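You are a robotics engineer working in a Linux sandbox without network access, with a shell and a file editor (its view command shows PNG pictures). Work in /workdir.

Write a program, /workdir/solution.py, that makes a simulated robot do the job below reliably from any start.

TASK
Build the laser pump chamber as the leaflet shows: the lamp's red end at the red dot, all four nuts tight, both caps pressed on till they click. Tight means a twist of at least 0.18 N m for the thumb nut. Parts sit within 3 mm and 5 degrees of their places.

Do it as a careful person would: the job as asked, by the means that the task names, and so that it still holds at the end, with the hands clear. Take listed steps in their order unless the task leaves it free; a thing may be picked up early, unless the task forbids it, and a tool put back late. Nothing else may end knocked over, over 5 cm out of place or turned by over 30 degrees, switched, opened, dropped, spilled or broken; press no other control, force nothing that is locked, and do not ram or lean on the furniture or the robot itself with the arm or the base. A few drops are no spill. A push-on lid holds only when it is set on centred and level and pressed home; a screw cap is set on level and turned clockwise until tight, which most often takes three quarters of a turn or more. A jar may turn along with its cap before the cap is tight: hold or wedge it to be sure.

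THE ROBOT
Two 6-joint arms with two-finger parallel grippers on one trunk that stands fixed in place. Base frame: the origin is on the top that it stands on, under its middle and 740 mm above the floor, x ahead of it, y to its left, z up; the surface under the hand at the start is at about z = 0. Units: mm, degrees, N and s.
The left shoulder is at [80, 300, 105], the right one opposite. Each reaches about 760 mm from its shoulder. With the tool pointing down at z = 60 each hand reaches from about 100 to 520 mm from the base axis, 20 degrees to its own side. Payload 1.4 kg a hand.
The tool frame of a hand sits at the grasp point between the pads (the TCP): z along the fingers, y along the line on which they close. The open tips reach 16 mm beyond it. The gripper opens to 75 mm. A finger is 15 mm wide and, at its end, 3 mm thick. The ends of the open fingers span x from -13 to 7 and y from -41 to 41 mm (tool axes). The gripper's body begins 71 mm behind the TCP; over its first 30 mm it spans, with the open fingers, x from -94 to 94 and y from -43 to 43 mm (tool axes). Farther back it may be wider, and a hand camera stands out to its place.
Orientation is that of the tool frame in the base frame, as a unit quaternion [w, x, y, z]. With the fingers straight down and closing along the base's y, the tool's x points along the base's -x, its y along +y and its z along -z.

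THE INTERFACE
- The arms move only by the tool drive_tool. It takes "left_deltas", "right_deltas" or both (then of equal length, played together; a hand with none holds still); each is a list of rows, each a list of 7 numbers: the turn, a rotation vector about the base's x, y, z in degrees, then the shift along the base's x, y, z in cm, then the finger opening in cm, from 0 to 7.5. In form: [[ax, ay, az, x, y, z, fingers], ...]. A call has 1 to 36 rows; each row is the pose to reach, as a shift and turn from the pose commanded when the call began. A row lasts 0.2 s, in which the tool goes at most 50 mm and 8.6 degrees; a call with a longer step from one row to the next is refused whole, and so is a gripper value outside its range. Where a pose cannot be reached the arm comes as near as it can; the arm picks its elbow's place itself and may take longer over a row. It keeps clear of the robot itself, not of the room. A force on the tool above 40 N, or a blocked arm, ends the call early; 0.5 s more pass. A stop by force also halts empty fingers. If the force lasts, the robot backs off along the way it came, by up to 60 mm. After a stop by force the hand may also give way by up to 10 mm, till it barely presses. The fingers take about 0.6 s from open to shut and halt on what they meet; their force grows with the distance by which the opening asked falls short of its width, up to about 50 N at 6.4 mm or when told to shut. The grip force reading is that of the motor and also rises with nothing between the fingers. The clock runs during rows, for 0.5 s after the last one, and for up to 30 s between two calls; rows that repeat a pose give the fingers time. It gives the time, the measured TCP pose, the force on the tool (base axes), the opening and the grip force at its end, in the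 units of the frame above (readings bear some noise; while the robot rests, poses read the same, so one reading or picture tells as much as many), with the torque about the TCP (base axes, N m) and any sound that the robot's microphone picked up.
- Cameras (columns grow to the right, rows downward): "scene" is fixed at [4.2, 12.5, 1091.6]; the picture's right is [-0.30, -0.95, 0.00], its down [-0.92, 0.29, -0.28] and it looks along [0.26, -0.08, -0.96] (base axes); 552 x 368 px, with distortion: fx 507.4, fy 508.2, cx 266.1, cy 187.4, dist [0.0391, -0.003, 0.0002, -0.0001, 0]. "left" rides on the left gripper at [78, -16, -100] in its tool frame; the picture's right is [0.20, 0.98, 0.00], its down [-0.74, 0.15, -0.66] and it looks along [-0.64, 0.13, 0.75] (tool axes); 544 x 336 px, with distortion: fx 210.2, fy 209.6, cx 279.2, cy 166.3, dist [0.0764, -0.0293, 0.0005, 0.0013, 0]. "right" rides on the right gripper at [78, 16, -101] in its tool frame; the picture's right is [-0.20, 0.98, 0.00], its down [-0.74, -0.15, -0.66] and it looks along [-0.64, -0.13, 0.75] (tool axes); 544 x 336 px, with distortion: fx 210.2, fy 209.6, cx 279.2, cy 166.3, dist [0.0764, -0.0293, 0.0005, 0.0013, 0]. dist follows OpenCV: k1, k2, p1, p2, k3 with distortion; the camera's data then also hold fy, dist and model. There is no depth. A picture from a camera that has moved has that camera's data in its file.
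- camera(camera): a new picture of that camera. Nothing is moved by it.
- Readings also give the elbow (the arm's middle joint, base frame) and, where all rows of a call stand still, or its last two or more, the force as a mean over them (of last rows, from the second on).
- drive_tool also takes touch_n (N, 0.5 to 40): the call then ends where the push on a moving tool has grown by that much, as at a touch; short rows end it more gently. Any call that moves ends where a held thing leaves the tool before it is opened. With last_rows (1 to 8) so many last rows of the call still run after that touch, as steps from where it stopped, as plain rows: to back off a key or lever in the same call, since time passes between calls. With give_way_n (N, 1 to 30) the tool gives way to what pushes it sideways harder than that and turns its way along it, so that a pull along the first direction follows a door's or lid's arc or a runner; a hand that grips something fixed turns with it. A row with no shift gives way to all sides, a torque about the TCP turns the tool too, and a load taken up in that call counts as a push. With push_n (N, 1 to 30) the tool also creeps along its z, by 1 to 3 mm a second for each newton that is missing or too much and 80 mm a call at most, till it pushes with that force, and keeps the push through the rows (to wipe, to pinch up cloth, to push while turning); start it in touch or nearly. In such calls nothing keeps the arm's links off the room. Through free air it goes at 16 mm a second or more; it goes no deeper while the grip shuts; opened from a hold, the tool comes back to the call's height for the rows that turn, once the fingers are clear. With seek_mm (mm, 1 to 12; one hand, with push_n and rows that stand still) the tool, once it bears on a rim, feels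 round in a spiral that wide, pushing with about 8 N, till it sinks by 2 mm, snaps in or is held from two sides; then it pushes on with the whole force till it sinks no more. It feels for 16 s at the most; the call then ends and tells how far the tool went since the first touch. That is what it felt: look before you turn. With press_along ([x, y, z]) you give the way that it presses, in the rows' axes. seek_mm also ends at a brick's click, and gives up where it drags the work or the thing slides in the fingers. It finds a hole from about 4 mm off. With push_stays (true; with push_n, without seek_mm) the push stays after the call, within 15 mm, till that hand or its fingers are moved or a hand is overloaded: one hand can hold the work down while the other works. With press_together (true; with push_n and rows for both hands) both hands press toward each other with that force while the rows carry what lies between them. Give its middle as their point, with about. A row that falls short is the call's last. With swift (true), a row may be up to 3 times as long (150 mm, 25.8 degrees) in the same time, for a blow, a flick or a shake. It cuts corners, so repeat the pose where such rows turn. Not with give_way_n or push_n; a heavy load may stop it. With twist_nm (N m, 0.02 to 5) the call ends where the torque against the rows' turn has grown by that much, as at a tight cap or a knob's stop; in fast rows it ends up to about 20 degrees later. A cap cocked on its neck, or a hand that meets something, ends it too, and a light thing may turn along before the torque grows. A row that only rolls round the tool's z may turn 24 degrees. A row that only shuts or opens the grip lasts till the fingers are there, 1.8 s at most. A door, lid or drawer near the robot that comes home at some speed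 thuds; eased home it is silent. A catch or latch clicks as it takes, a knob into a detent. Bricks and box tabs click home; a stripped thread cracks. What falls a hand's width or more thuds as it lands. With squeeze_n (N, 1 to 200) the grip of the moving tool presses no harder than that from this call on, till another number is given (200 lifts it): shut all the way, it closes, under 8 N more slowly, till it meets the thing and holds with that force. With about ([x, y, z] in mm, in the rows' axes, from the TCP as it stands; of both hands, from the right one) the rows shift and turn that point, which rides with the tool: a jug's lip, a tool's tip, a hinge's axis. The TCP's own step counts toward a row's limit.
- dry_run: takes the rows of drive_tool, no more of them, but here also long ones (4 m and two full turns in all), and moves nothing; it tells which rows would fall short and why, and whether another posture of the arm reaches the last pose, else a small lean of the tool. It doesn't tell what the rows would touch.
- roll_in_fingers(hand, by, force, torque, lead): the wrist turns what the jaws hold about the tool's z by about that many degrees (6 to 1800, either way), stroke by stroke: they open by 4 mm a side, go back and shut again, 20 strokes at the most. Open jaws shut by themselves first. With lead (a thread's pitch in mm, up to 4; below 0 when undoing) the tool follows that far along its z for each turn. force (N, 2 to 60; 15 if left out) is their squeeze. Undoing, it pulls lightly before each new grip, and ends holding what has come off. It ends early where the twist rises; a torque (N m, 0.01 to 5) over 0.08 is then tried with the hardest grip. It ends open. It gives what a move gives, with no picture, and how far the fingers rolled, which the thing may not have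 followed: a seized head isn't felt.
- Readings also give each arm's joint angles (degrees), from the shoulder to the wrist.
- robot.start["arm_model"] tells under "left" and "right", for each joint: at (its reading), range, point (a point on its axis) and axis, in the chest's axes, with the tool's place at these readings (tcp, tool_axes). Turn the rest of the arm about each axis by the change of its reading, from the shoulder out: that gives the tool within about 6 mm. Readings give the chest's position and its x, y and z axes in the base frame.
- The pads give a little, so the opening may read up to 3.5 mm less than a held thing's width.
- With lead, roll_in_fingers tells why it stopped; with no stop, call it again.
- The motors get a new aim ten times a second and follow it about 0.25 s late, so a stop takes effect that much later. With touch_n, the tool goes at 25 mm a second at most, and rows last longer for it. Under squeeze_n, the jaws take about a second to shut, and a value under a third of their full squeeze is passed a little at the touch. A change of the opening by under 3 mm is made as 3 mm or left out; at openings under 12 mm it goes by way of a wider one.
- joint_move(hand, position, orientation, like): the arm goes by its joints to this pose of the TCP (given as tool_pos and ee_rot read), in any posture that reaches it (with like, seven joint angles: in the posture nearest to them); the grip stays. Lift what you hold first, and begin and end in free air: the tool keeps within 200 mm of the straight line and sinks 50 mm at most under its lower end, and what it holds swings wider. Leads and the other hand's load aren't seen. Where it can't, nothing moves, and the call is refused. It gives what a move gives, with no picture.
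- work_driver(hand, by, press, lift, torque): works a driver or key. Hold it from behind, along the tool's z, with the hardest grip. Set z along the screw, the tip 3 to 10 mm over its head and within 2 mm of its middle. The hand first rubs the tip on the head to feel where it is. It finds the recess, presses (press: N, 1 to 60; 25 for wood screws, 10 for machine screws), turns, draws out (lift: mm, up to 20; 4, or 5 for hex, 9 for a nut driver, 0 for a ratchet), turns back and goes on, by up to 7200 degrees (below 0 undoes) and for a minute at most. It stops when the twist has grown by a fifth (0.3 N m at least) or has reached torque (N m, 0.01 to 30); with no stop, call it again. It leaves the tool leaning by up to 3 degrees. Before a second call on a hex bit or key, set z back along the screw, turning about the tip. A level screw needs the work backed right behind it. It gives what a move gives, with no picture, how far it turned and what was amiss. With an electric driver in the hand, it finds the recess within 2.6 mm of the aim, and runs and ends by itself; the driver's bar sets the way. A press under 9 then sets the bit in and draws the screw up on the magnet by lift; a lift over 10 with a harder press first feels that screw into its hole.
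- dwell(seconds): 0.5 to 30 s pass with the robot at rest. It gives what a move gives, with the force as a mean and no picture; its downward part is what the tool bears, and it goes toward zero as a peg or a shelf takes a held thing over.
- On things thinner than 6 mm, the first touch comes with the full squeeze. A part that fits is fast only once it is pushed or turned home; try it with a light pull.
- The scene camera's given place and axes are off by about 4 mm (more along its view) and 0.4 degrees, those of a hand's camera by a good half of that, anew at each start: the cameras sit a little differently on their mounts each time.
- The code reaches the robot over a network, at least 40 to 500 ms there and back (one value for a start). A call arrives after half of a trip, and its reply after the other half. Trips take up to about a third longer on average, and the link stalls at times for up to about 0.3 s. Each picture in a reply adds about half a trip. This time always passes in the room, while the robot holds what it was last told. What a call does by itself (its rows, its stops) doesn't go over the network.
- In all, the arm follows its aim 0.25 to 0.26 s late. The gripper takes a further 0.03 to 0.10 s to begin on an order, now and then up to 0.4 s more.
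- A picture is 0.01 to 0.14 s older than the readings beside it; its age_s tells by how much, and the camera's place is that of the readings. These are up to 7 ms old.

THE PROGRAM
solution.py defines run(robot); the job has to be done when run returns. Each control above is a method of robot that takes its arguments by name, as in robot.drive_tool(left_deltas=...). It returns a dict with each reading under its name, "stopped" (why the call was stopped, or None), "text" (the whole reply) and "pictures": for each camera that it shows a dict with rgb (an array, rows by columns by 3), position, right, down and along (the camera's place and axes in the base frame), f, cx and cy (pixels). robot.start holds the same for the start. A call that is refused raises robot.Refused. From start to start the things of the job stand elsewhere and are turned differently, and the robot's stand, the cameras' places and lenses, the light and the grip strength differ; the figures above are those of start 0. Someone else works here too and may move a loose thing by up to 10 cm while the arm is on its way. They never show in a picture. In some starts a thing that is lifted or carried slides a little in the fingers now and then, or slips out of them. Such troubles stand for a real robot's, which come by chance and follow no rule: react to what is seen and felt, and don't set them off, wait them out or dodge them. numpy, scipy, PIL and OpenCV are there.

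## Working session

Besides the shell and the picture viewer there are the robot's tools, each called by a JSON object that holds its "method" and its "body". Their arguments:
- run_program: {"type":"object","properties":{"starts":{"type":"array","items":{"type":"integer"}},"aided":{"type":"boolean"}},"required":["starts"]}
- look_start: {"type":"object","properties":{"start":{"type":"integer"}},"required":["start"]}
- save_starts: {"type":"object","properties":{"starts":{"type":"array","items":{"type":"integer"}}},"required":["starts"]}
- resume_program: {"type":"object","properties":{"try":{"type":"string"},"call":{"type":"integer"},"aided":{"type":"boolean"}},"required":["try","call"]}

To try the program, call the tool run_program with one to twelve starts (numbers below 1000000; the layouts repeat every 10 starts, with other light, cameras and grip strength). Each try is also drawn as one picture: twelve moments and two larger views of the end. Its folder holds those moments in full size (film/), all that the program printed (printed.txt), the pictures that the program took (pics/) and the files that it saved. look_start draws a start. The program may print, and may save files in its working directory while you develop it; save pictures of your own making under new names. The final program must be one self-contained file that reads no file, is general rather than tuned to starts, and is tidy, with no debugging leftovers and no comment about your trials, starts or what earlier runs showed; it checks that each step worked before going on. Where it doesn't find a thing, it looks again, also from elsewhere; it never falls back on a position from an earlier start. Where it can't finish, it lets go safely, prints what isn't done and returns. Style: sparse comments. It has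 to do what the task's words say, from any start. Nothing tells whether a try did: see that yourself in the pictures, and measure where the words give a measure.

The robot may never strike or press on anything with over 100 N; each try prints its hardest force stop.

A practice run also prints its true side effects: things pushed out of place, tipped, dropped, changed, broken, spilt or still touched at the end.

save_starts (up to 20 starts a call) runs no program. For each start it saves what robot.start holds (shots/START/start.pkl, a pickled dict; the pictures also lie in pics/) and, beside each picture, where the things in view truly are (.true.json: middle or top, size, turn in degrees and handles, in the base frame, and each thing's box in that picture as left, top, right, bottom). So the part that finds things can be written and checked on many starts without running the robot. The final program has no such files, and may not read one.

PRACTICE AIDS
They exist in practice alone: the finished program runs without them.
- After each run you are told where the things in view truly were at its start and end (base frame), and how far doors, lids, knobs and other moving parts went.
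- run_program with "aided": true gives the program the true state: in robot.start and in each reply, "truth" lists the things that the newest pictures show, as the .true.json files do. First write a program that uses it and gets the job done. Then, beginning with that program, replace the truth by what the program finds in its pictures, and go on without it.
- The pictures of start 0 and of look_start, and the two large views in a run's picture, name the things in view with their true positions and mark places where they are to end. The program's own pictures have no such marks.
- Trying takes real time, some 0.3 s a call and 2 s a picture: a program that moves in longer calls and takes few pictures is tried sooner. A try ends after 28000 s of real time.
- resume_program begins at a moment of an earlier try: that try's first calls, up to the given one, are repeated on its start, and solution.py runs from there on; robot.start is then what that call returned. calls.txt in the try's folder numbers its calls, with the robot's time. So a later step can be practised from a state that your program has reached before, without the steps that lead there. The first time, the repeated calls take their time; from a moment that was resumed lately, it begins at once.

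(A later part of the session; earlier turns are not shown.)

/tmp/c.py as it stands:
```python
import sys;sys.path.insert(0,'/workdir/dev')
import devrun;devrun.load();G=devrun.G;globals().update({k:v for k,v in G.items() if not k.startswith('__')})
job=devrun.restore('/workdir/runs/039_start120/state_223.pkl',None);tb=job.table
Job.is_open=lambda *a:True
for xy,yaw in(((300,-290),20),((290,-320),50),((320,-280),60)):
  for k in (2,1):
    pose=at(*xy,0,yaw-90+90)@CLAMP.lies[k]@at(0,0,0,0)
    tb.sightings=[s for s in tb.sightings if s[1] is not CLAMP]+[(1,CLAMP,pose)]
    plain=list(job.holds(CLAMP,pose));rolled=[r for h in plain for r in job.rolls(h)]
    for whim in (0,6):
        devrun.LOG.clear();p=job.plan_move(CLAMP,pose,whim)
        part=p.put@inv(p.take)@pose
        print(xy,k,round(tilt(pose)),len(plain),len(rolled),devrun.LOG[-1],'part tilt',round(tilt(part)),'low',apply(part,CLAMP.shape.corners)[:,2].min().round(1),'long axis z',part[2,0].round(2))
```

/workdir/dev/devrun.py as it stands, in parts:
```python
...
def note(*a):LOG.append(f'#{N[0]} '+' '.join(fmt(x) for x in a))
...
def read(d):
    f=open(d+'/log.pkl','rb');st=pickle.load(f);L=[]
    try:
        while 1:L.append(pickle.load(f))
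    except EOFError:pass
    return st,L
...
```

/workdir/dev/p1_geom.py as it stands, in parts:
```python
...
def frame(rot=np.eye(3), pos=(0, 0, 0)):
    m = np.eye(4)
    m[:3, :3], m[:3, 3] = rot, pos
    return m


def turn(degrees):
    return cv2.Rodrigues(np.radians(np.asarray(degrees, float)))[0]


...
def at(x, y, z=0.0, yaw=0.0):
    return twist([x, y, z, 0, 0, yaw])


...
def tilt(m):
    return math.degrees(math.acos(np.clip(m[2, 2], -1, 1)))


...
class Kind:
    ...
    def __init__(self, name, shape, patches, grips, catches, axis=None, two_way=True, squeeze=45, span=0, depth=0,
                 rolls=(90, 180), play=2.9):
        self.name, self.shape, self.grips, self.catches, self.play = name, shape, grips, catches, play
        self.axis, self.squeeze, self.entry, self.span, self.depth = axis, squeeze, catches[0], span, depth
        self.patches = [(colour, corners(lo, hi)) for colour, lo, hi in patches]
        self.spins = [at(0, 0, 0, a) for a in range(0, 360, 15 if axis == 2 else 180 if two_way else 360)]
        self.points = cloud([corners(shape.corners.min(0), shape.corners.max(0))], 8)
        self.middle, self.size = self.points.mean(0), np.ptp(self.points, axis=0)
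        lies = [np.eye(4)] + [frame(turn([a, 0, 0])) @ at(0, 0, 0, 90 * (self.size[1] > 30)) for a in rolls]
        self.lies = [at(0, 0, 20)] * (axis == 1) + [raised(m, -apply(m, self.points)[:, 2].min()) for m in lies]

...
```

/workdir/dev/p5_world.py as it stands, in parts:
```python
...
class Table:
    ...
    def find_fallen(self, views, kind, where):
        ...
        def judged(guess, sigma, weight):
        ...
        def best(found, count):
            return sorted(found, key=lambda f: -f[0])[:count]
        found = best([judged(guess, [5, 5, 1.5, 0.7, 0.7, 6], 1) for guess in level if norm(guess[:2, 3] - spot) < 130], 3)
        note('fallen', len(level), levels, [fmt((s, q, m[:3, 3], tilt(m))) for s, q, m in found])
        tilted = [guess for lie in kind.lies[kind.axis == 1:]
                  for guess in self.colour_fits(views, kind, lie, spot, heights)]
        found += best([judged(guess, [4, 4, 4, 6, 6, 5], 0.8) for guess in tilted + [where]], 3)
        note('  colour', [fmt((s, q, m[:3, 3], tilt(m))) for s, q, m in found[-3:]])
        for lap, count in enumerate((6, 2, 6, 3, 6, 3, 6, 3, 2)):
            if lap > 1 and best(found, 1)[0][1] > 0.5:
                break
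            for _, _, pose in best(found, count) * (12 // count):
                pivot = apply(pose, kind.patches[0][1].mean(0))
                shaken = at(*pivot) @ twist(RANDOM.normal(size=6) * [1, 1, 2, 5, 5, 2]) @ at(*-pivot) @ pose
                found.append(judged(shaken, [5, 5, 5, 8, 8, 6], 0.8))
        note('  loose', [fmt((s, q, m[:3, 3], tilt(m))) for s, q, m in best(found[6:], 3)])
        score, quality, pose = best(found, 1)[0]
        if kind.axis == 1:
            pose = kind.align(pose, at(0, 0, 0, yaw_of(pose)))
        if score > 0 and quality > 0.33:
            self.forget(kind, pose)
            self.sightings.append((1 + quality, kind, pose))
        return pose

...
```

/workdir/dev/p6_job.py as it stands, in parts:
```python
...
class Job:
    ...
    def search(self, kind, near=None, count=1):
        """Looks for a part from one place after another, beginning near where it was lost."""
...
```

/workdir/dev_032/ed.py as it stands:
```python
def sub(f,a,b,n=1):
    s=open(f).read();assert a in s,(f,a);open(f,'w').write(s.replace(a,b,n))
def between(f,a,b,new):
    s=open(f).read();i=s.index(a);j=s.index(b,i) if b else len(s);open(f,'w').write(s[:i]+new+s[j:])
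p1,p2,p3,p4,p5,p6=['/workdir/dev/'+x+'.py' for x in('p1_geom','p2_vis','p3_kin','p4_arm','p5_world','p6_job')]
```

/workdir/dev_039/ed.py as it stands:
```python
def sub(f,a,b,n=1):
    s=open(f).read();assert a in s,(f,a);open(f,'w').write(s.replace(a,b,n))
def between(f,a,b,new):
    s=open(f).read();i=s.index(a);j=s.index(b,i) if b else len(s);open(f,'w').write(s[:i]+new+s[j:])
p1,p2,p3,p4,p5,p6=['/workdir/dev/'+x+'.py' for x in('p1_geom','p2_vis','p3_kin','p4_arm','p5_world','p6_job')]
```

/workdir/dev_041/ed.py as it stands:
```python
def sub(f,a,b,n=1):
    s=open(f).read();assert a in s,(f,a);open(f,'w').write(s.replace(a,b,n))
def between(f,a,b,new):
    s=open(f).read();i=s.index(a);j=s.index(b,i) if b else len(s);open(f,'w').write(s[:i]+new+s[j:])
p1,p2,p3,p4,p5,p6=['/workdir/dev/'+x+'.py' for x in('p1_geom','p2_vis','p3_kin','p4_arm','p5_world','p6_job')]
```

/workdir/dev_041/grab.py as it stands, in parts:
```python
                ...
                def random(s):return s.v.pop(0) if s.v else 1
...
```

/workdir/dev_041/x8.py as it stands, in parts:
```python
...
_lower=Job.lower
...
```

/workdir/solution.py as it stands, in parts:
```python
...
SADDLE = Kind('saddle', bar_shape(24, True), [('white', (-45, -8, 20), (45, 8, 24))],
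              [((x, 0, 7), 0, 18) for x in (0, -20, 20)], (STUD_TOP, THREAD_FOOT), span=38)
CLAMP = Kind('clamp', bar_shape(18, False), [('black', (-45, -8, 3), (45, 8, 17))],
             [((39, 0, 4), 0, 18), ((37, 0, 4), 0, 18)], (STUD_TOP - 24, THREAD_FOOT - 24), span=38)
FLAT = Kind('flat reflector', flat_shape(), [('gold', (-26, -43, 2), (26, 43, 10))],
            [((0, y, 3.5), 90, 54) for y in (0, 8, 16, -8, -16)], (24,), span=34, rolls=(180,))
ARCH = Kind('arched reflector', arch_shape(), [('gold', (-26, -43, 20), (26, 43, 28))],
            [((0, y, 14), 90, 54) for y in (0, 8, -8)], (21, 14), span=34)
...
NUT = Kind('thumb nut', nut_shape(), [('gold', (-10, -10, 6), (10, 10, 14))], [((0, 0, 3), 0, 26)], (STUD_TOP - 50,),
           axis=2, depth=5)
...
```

```bash
cd /workdir && python3 - <<'EOF'
exec(open('dev/ed.py').read())
sub(p5,"if score > 0 and quality > 0.33:","if score > 0 and quality > (0.42 if kind.axis == 2 else 0.33):")
EOF
sed -i 's/for xy,yaw in/for CLAMP in(CLAMP,SADDLE):\n for xy,yaw in/' /tmp/c.py; export OMP_NUM_THREADS=1; python3 /tmp/c.py | cut -c1-150; cat dev/x8.py; (./ffe.sh > /tmp/ffe13.txt; echo done >> /tmp/ffe13.txt) > /dev/null 2>&1 &
```

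```text
(300, -290) 2 180 12 16 #223 plan clamp 4.24 right 16 0.00 [0.0 0.0 -8.0] 20.00 -0.00 [260.0 -180.0 21.0] 64.00 part tilt 116 low 1.5 long axis z 0.0
(300, -290) 2 180 12 16 #223 plan clamp 6.55 right 16 0.00 [0.0 0.0 -8.0] 20.00 -0.00 [230.0 -180.0 21.0] 64.00 part tilt 116 low 1.5 long axis z 0.0
(300, -290) 1 90 6 4 #223 plan clamp 1.16 right 16 0.00 [0.0 17.0 9.0] 20.00 60.00 [320.0 -300.0 21.0] 64.00 part tilt 26 low 1.5 long axis z -0.0
(300, -290) 1 90 6 4 #223 plan clamp 1.30 right 16 0.00 [0.0 17.0 9.0] 20.00 30.00 [290.0 -330.0 21.0] 64.00 part tilt 26 low 1.5 long axis z -0.0
(290, -320) 2 180 12 16 #223 plan clamp 4.43 right 16 0.00 [12.7 -0.0 -8.0] 50.00 -0.00 [260.0 -180.0 21.0] 64.00 part tilt 116 low 1.5 long axis z -0
(290, -320) 2 180 12 16 #223 plan clamp 2.90 right 16 0.00 [12.7 -0.0 -8.0] 50.00 60.00 [290.0 -300.0 21.0] 64.00 part tilt 116 low 1.5 long axis z -0
(290, -320) 1 90 7 5 #223 plan clamp 1.16 right 16 0.00 [12.7 17.0 9.0] 50.00 30.00 [290.0 -330.0 21.0] 64.00 part tilt 26 low 1.5 long axis z 0.0
(290, -320) 1 90 7 5 #223 plan clamp 1.21 right 16 0.00 [12.7 17.0 9.0] 50.00 60.00 [320.0 -300.0 21.0] 64.00 part tilt 26 low 1.5 long axis z 0.0
(320, -280) 2 180 14 16 #223 plan clamp 4.24 right 16 0.00 [0.0 0.0 -8.0] 60.00 -0.00 [260.0 -180.0 21.0] 64.00 part tilt 116 low 1.5 long axis z 0.0
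(320, -280) 2 180 14 16 #223 plan clamp 4.24 right 16 0.00 [0.0 0.0 -8.0] 60.00 -0.00 [260.0 -180.0 21.0] 64.00 part tilt 116 low 1.5 long axis z 0.0
(320, -280) 1 90 11 7 #223 plan clamp 1.17 right 16 0.00 [0.0 17.0 9.0] 60.00 60.00 [320.0 -300.0 21.0] 64.00 part tilt 26 low 1.5 long axis z -0.0
(320, -280) 1 90 11 7 #223 plan clamp 4.45 right 16 0.00 [-25.3 17.0 9.0] -120.00 -0.00 [260.0 -180.0 21.0] 64.00 part tilt 26 low 1.5 long axis z -0.
(300, -290) 2 180 12 16 #223 plan saddle 7.08 right 16 0.00 [-38.0 0.0 -5.0] 20.00 60.00 [260.0 -240.0 21.0] 64.00 part tilt 116 low 0.2 long axis z -
(300, -290) 2 180 12 16 #223 plan saddle 10.77 right 16 0.00 [-38.0 0.0 -5.0] 20.00 -30.00 [230.0 -180.0 21.0] 64.00 part tilt 116 low 0.2 long axis z
(300, -290) 1 90 6 5 #223 plan saddle 7.19 right 16 0.00 [-38.0 17.0 12.0] 20.00 60.00 [260.0 -240.0 22.2] 64.00 part tilt 26 low -0.0 long axis z -0.
(300, -290) 1 90 6 5 #223 plan saddle 7.19 right 16 0.00 [-38.0 17.0 12.0] 20.00 60.00 [260.0 -240.0 22.2] 64.00 part tilt 26 low -0.0 long axis z -0.
(290, -320) 2 180 8 8 #223 plan saddle 3.88 right 16 0.00 [-12.7 0.0 -5.0] 50.00 60.00 [260.0 -210.0 21.0] 64.00 part tilt 116 low 0.2 long axis z -0.
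(290, -320) 2 180 8 8 #223 plan saddle 3.88 right 16 0.00 [-12.7 0.0 -5.0] 50.00 60.00 [260.0 -210.0 21.0] 64.00 part tilt 116 low 0.2 long axis z -0.
(290, -320) 1 90 7 5 #223 plan saddle 3.79 right 16 0.00 [25.3 17.0 12.0] 50.00 60.00 [260.0 -210.0 22.2] 64.00 part tilt 26 low -0.0 long axis z 0.0
(290, -320) 1 90 7 5 #223 plan saddle 3.79 right 16 0.00 [25.3 17.0 12.0] 50.00 60.00 [260.0 -210.0 22.2] 64.00 part tilt 26 low -0.0 long axis z 0.0
# recovery test: let go of some parts on their way
DROPPED=set();RNG=[None]
_place,_play=Job.place,Arm.play
def place(self,arm,seat,tool):
    if RNG[0] is None:RNG[0]=np.random.default_rng(int(abs(self.robot.start['left_tool_pos'][0])*1000+77+abs(self.robot.start['right_tool_pos'][2])*10))
    if seat.name not in DROPPED:
        DROPPED.add(seat.name)
        if RNG[0].random()<(1 if seat.kind in (NUT,SADDLE) else 0.4):arm.cut=RNG[0].random()**1.2
    _place(self,arm,seat,tool)
def play(self,path,*a,**k):
    f=getattr(self,'cut',None)
    if f is None or len(path)<6:return _play(self,path,*a,**k)
    self.cut=None;_play(self,path[:2+int(f*(len(path)-2))],*a,**k)
    kind,self.kind=self.kind,None;where=self.pose@self.held
    note('DROP',kind.name,f,where[:3,3]);self.grip(self.gap+4)
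    raise Retry(f'test drop',(kind,where),fell=True)
Job.place,Arm.play=place,play
_survey=Job.survey
def survey(self):
    _survey(self)
    for s in [s for s in self.table.seats if s.kind is NUT][1:]:s.fast=True
Job.survey=survey
_lower=Job.lower
def lower(self,arm,goal,leeway):
    if arm.kind.axis==1 and leeway<3:
        d=3.0*(1 if RNG[0].random()<.5 else -1);note('SHIFT',d);goal=at(0,d)@goal
    return _lower(self,arm,goal,leeway)
Job.lower=lowerTraceback (most recent call last):
  File "/tmp/c.py", line 13, in <module>
    part=p.put@inv(p.take)@pose
         ^^^^^
AttributeError: 'NoneType' object has no attribute 'put'
```

```bash
cd /workdir && export OMP_NUM_THREADS=1 && sed -i 's/for CLAMP in(CLAMP,SADDLE):/tb.sightings=[s for s in tb.sightings if s[1] is not CLAMP]\nfor CLAMP in(SADDLE,):/' /tmp/c.py && python3 /tmp/c.py | cut -c1-150 | tail -4; pgrep -fa ffe.py | head -3; wc -l /tmp/ffe13.txt /tmp/ffe_new.txt; diff -q dev dev_bak13 | grep -v pycache
```

```text
(320, -280) 2 180 14 16 #223 plan saddle 4.24 right 16 0.00 [0.0 0.0 -5.0] 60.00 -0.00 [260.0 -180.0 21.0] 64.00 part tilt 116 low 0.2 long axis z 0.0
(320, -280) 2 180 14 16 #223 plan saddle 4.24 right 16 0.00 [0.0 0.0 -5.0] 60.00 -0.00 [260.0 -180.0 21.0] 64.00 part tilt 116 low 0.2 long axis z 0.0
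(320, -280) 1 90 11 7 #223 plan saddle 1.16 right 16 0.00 [0.0 17.0 12.0] 60.00 60.00 [320.0 -300.0 22.2] 64.00 part tilt 26 low -0.0 long axis z -0.0
(320, -280) 1 90 11 7 #223 plan saddle 4.47 right 16 0.00 [-25.3 17.0 12.0] -120.00 -0.00 [260.0 -180.0 22.2] 64.00 part tilt 26 low -0.0 long axis z 
  117 /tmp/ffe13.txt
  104 /tmp/ffe_new.txt
  221 total
Files dev/devrun.py and dev_bak13/devrun.py differ
Files dev/ffe.py and dev_bak13/ffe.py differ
Files dev/p1_geom.py and dev_bak13/p1_geom.py differ
Files dev/p5_world.py and dev_bak13/p5_world.py differ
Files dev/p6_job.py and dev_bak13/p6_job.py differ
```

```bash
cd /workdir && python3 - <<'EOF'
import re
def rd(f):return {l.split()[0]:l.strip() for l in open(f) if re.match(r'\d{3}_',l)}
a,b=rd('/tmp/ffe_new.txt'),rd('/tmp/ffe13.txt')
def key(l):
    m=re.search(r'tilt(\d+) err\[(.*?)\]',l)
    return None if not m else (int(m[1]),[float(x) for x in m[2].split()])
for k in b:
    if k not in a:print('NEW',b[k][:100]);continue
    x,y=key(a[k]),key(b[k])
    if (x is None)!=(y is None) or x and (abs(x[0]-y[0])>8 or max(abs(p-q) for p,q in zip(x[1],y[1]))>4):print('OLD',a[k][:100]);print('NOW',b[k][:100])
EOF
tail -1 /tmp/ffe13.txt
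```

```text
OLD 029_62_320 clamp q0.63 tilt1 err[ 1.  0. -1.] T ([375, -282, 9], 0) 6s
NOW 029_62_320 clamp q0.48 tilt179 err[ 1. -0. -1.] T ([375, -282, 9], 0) 11s
OLD 029_64_218 laser  q0.54 tilt0 err[ 3.  1. -3.] T ([476, 158, 9], 39) 5s
NOW 029_64_218 laser  NONE T ([364, 34, 100], 9) 10s
NEW 032_101_61 saddle q0.61 tilt0 err[0. 1. 0.] T ([333, -104, 32], 0) 6s
NEW 032_101_74 saddle q0.79 tilt0 err[-0.  0. -1.] T ([350, -215, 12], 0) 5s
NEW 032_101_83 saddle q0.76 tilt0 err[-0.  0. -1.] T ([350, -215, 12], 0) 9s
NEW 032_104_199 flat r q0.60 tilt53 err[ 0.  0. -0.] T ([403, -6, 39], 53) 4s
NEW 032_104_206 flat r q0.62 tilt53 err[ 0.  0. -0.] T ([403, -6, 39], 53) 5s
NEW 032_110_348 cover q0.47 tilt61 err[ 3. -1. -1.] T ([405, -36, 48], 61) 11s
NEW 032_110_379 cover q0.49 tilt61 err[ 3. -2. -0.] T ([405, -36, 48], 61) 11s
NEW 039_118_157 lamp q0.55 tilt0 err[8. 2. 0.] T ([321, 217, 19], 42) 17s
NEW 041_131_a thumb  NONE T ([460, -18, 8], 0) 11s
NEW 041_131_b thumb  NONE T ([460, -18, 8], 0) 12s
NEW 041_131_c thumb  NONE T ([460, -18, 8], 0) 11s
NEW 041_131_d thumb  NONE T ([460, -18, 8], 0) 12s
done
```

```bash
cd /workdir && export OMP_NUM_THREADS=1; (python3 dev/ffe.py ff/029_62_320.pkl ff/029_62_320.pkl ff/029_62_320.pkl ff/029_62_320.pkl | cut -c1-120) & (python3 dev/ffe.py ff/029_64_218.pkl ff/029_64_218.pkl ff/029_64_218.pkl ff/029_64_218.pkl | cut -c1-120); wait; D=1 python3 dev/ffe.py ff/029_62_320.pkl ff/029_64_218.pkl; ls /tmp/shots
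```

```text
029_64_218 laser  q0.35 tilt15 err[-12. -11.  17.] T ([476, 158, 9], 39) 10s
029_64_218 laser  q0.55 tilt0 err[ 2.  1. -2.] T ([476, 158, 9], 39) 5s
029_64_218 laser  q0.55 tilt0 err[ 3.  1. -3.] T ([476, 158, 9], 39) 5s
029_64_218 laser  q0.35 tilt14 err[-11. -11.  17.] T ([476, 158, 9], 39) 10s
029_62_320 clamp q0.61 tilt1 err[ 1. -0. -1.] T ([375, -282, 9], 0) 6s
029_62_320 clamp q0.48 tilt179 err[ 1. -0. -1.] T ([375, -282, 9], 0) 11s
029_62_320 clamp q0.43 tilt89 err[ 1.  0. -1.] T ([375, -282, 9], 0) 11s
029_62_320 clamp q0.61 tilt1 err[ 1. -0. -1.] T ([375, -282, 9], 0) 6s
029_62_320 clamp q0.61 tilt1 err[ 1. -0. -1.] T ([375, -282, 9], 0) 6s
#0 fallen 54 [np.float32(19.0), np.float32(44.0)] ['(1.33 0.27 [373.1 -265.1 12.8] 1.58)', '(0.64 0.18 [372.6 -258.6 35.9] 179.71)', '(0.62 0.18 [350.0 -263.9 25.5] 90.25)']
#0   colour ['(5.14 0.61 [376.1 -282.3 -1.5] 0.87)', '(3.47 0.48 [375.8 -282.0 16.6] 179.08)', '(2.68 0.42 [371.1 -274.2 7.7] 89.37)']
#0   loose ['(5.17 0.61 [376.1 -282.3 -1.5] 0.88)', '(5.17 0.61 [376.0 -282.3 -1.4] 0.87)', '(5.17 0.61 [376.0 -282.3 -1.4] 0.89)']
#0 PRINT 029_62_320 clamp q0.61 tilt1 err[ 1. -0. -1.] T ([375, -282, 9] 0) 6s
029_64_218 laser  q0.53 tilt0 err[ 2.  1. -2.] T ([476, 158, 9], 39) 5s
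#0 fallen 27 [np.float32(19.0), np.float32(44.0)] ['(0.30 0.13 [441.7 137.1 38.6] 1.13)', '(0.14 0.09 [430.1 112.7 56.1] 1.27)', '(0.00 0.00 [378.0 -35.3 18.8] 0.41)']
#0   colour ['(3.81 0.53 [478.2 159.2 6.7] 26.26)', '(0.41 0.17 [410.9 132.8 73.6] 30.93)', '(0.20 0.12 [401.4 122.0 90.2] 24.34)']
#0   loose ['(3.75 0.54 [478.7 159.4 6.3] 10.31)', '(3.67 0.54 [478.7 159.4 6.3] 19.08)', '(3.67 0.54 [478.7 159.4 6.3] 18.20)']
#0 PRINT 029_64_218 laser  q0.53 tilt0 err[ 2.  1. -2.] T ([476, 158, 9] 39) 5s
0000_0.jpg
0000_1.jpg
0000_2.jpg
0000_3.jpg
0000_4.jpg
0000_5.jpg
```

```bash
cd /workdir && python3 - <<'EOF'
exec(open('dev/ed.py').read())
sub(p5,"""        for lap, count in enumerate((6, 2, 6""","""        found += [judged(pose @ roll, [4, 4, 4, 4, 4, 4], 0.8) for _, _, pose in best(found, 2) for roll in kind.rolls]
        for lap, count in enumerate((6, 2, 6""")
sub(p1,"""        self.lies = [at(0, 0, 20)]""","""        along = np.eye(3)[int(self.size[1] > 30)]
        self.rolls = [at(*self.middle) @ frame(turn(a * along)) @ at(*-self.middle) for a in {*rolls, *(360 - a for a in rolls)}]
        self.lies = [at(0, 0, 20)]""")
EOF
export OMP_NUM_THREADS=1; python3 dev/ffe.py ff/029_62_320.pkl ff/029_62_320.pkl ff/029_62_320.pkl ff/029_62_320.pkl ff/029_62_320.pkl | cut -c1-120; cp /tmp/ffe13.txt /tmp/ffe_new.txt; timeout 520 ./ffe.sh 029 > /tmp/ffe14.txt; cat > /tmp/cmp.py <<'EOF'
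import re,sys
def rd(f):return {l.split()[0]:l.strip() for l in open(f) if re.match(r'\d{3}_',l)}
a,b=rd(sys.argv[1]),rd(sys.argv[2])
def key(l):
    m=re.search(r'tilt(\d+) err\[(.*?)\]',l)
    return None if not m else (int(m[1]),[float(x) for x in m[2].split()])
for k in b:
    x,y=key(a[k]),key(b[k])
    if (x is None)!=(y is None) or x and (abs(x[0]-y[0])>8 or max(abs(p-q) for p,q in zip(x[1],y[1]))>4):print('OLD',a[k][:100]);print('NOW',b[k][:100])
print(len(b))
EOF
python3 /tmp/cmp.py /tmp/ffe13.txt /tmp/ffe14.txt
```

```text
029_62_320 clamp q0.61 tilt1 err[ 1. -0. -1.] T ([375, -282, 9], 0) 6s
029_62_320 clamp q0.61 tilt1 err[ 1. -0. -1.] T ([375, -282, 9], 0) 6s
029_62_320 clamp q0.61 tilt1 err[ 1. -0. -1.] T ([375, -282, 9], 0) 7s
029_62_320 clamp q0.61 tilt1 err[ 1. -0. -1.] T ([375, -282, 9], 0) 7s
029_62_320 clamp q0.61 tilt1 err[ 1. -0. -1.] T ([375, -282, 9], 0) 7s
OLD 029_62_320 clamp q0.48 tilt179 err[ 1. -0. -1.] T ([375, -282, 9], 0) 11s
NOW 029_62_320 clamp q0.61 tilt1 err[ 1. -0. -1.] T ([375, -282, 9], 0) 6s
OLD 029_64_218 laser  NONE T ([364, 34, 100], 9) 10s
NOW 029_64_218 laser  q0.54 tilt0 err[ 2.  1. -2.] T ([476, 158, 9], 39) 5s
46
```

```bash
cd /workdir && python3 - <<'EOF'
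s=open('dev/x8.py').read()
s=s.replace("(1 if seat.kind in (NUT,SADDLE) else 0.4)","(0.9 if seat.kind in (NUT,CLAMP) else 0.4)")
s=s.replace("    return _lower(self","    if arm.kind in (FLAT,ARCH) and leeway<3:\n        d=2.5*(1 if RNG[0].random()<.5 else -1);note('SHIFT',d);goal=at(d,0)@goal\n    return _lower(self")
open('dev/x11.py','w').write(s)
EOF
echo "import sys;sys.path.insert(0,'/workdir/dev')
import devrun
def run(robot):devrun.main(robot,'/workdir/dev/x11.py')" > solution.py; rm -rf dev_042; cp -r dev dev_042
```

```text
(no output)
```

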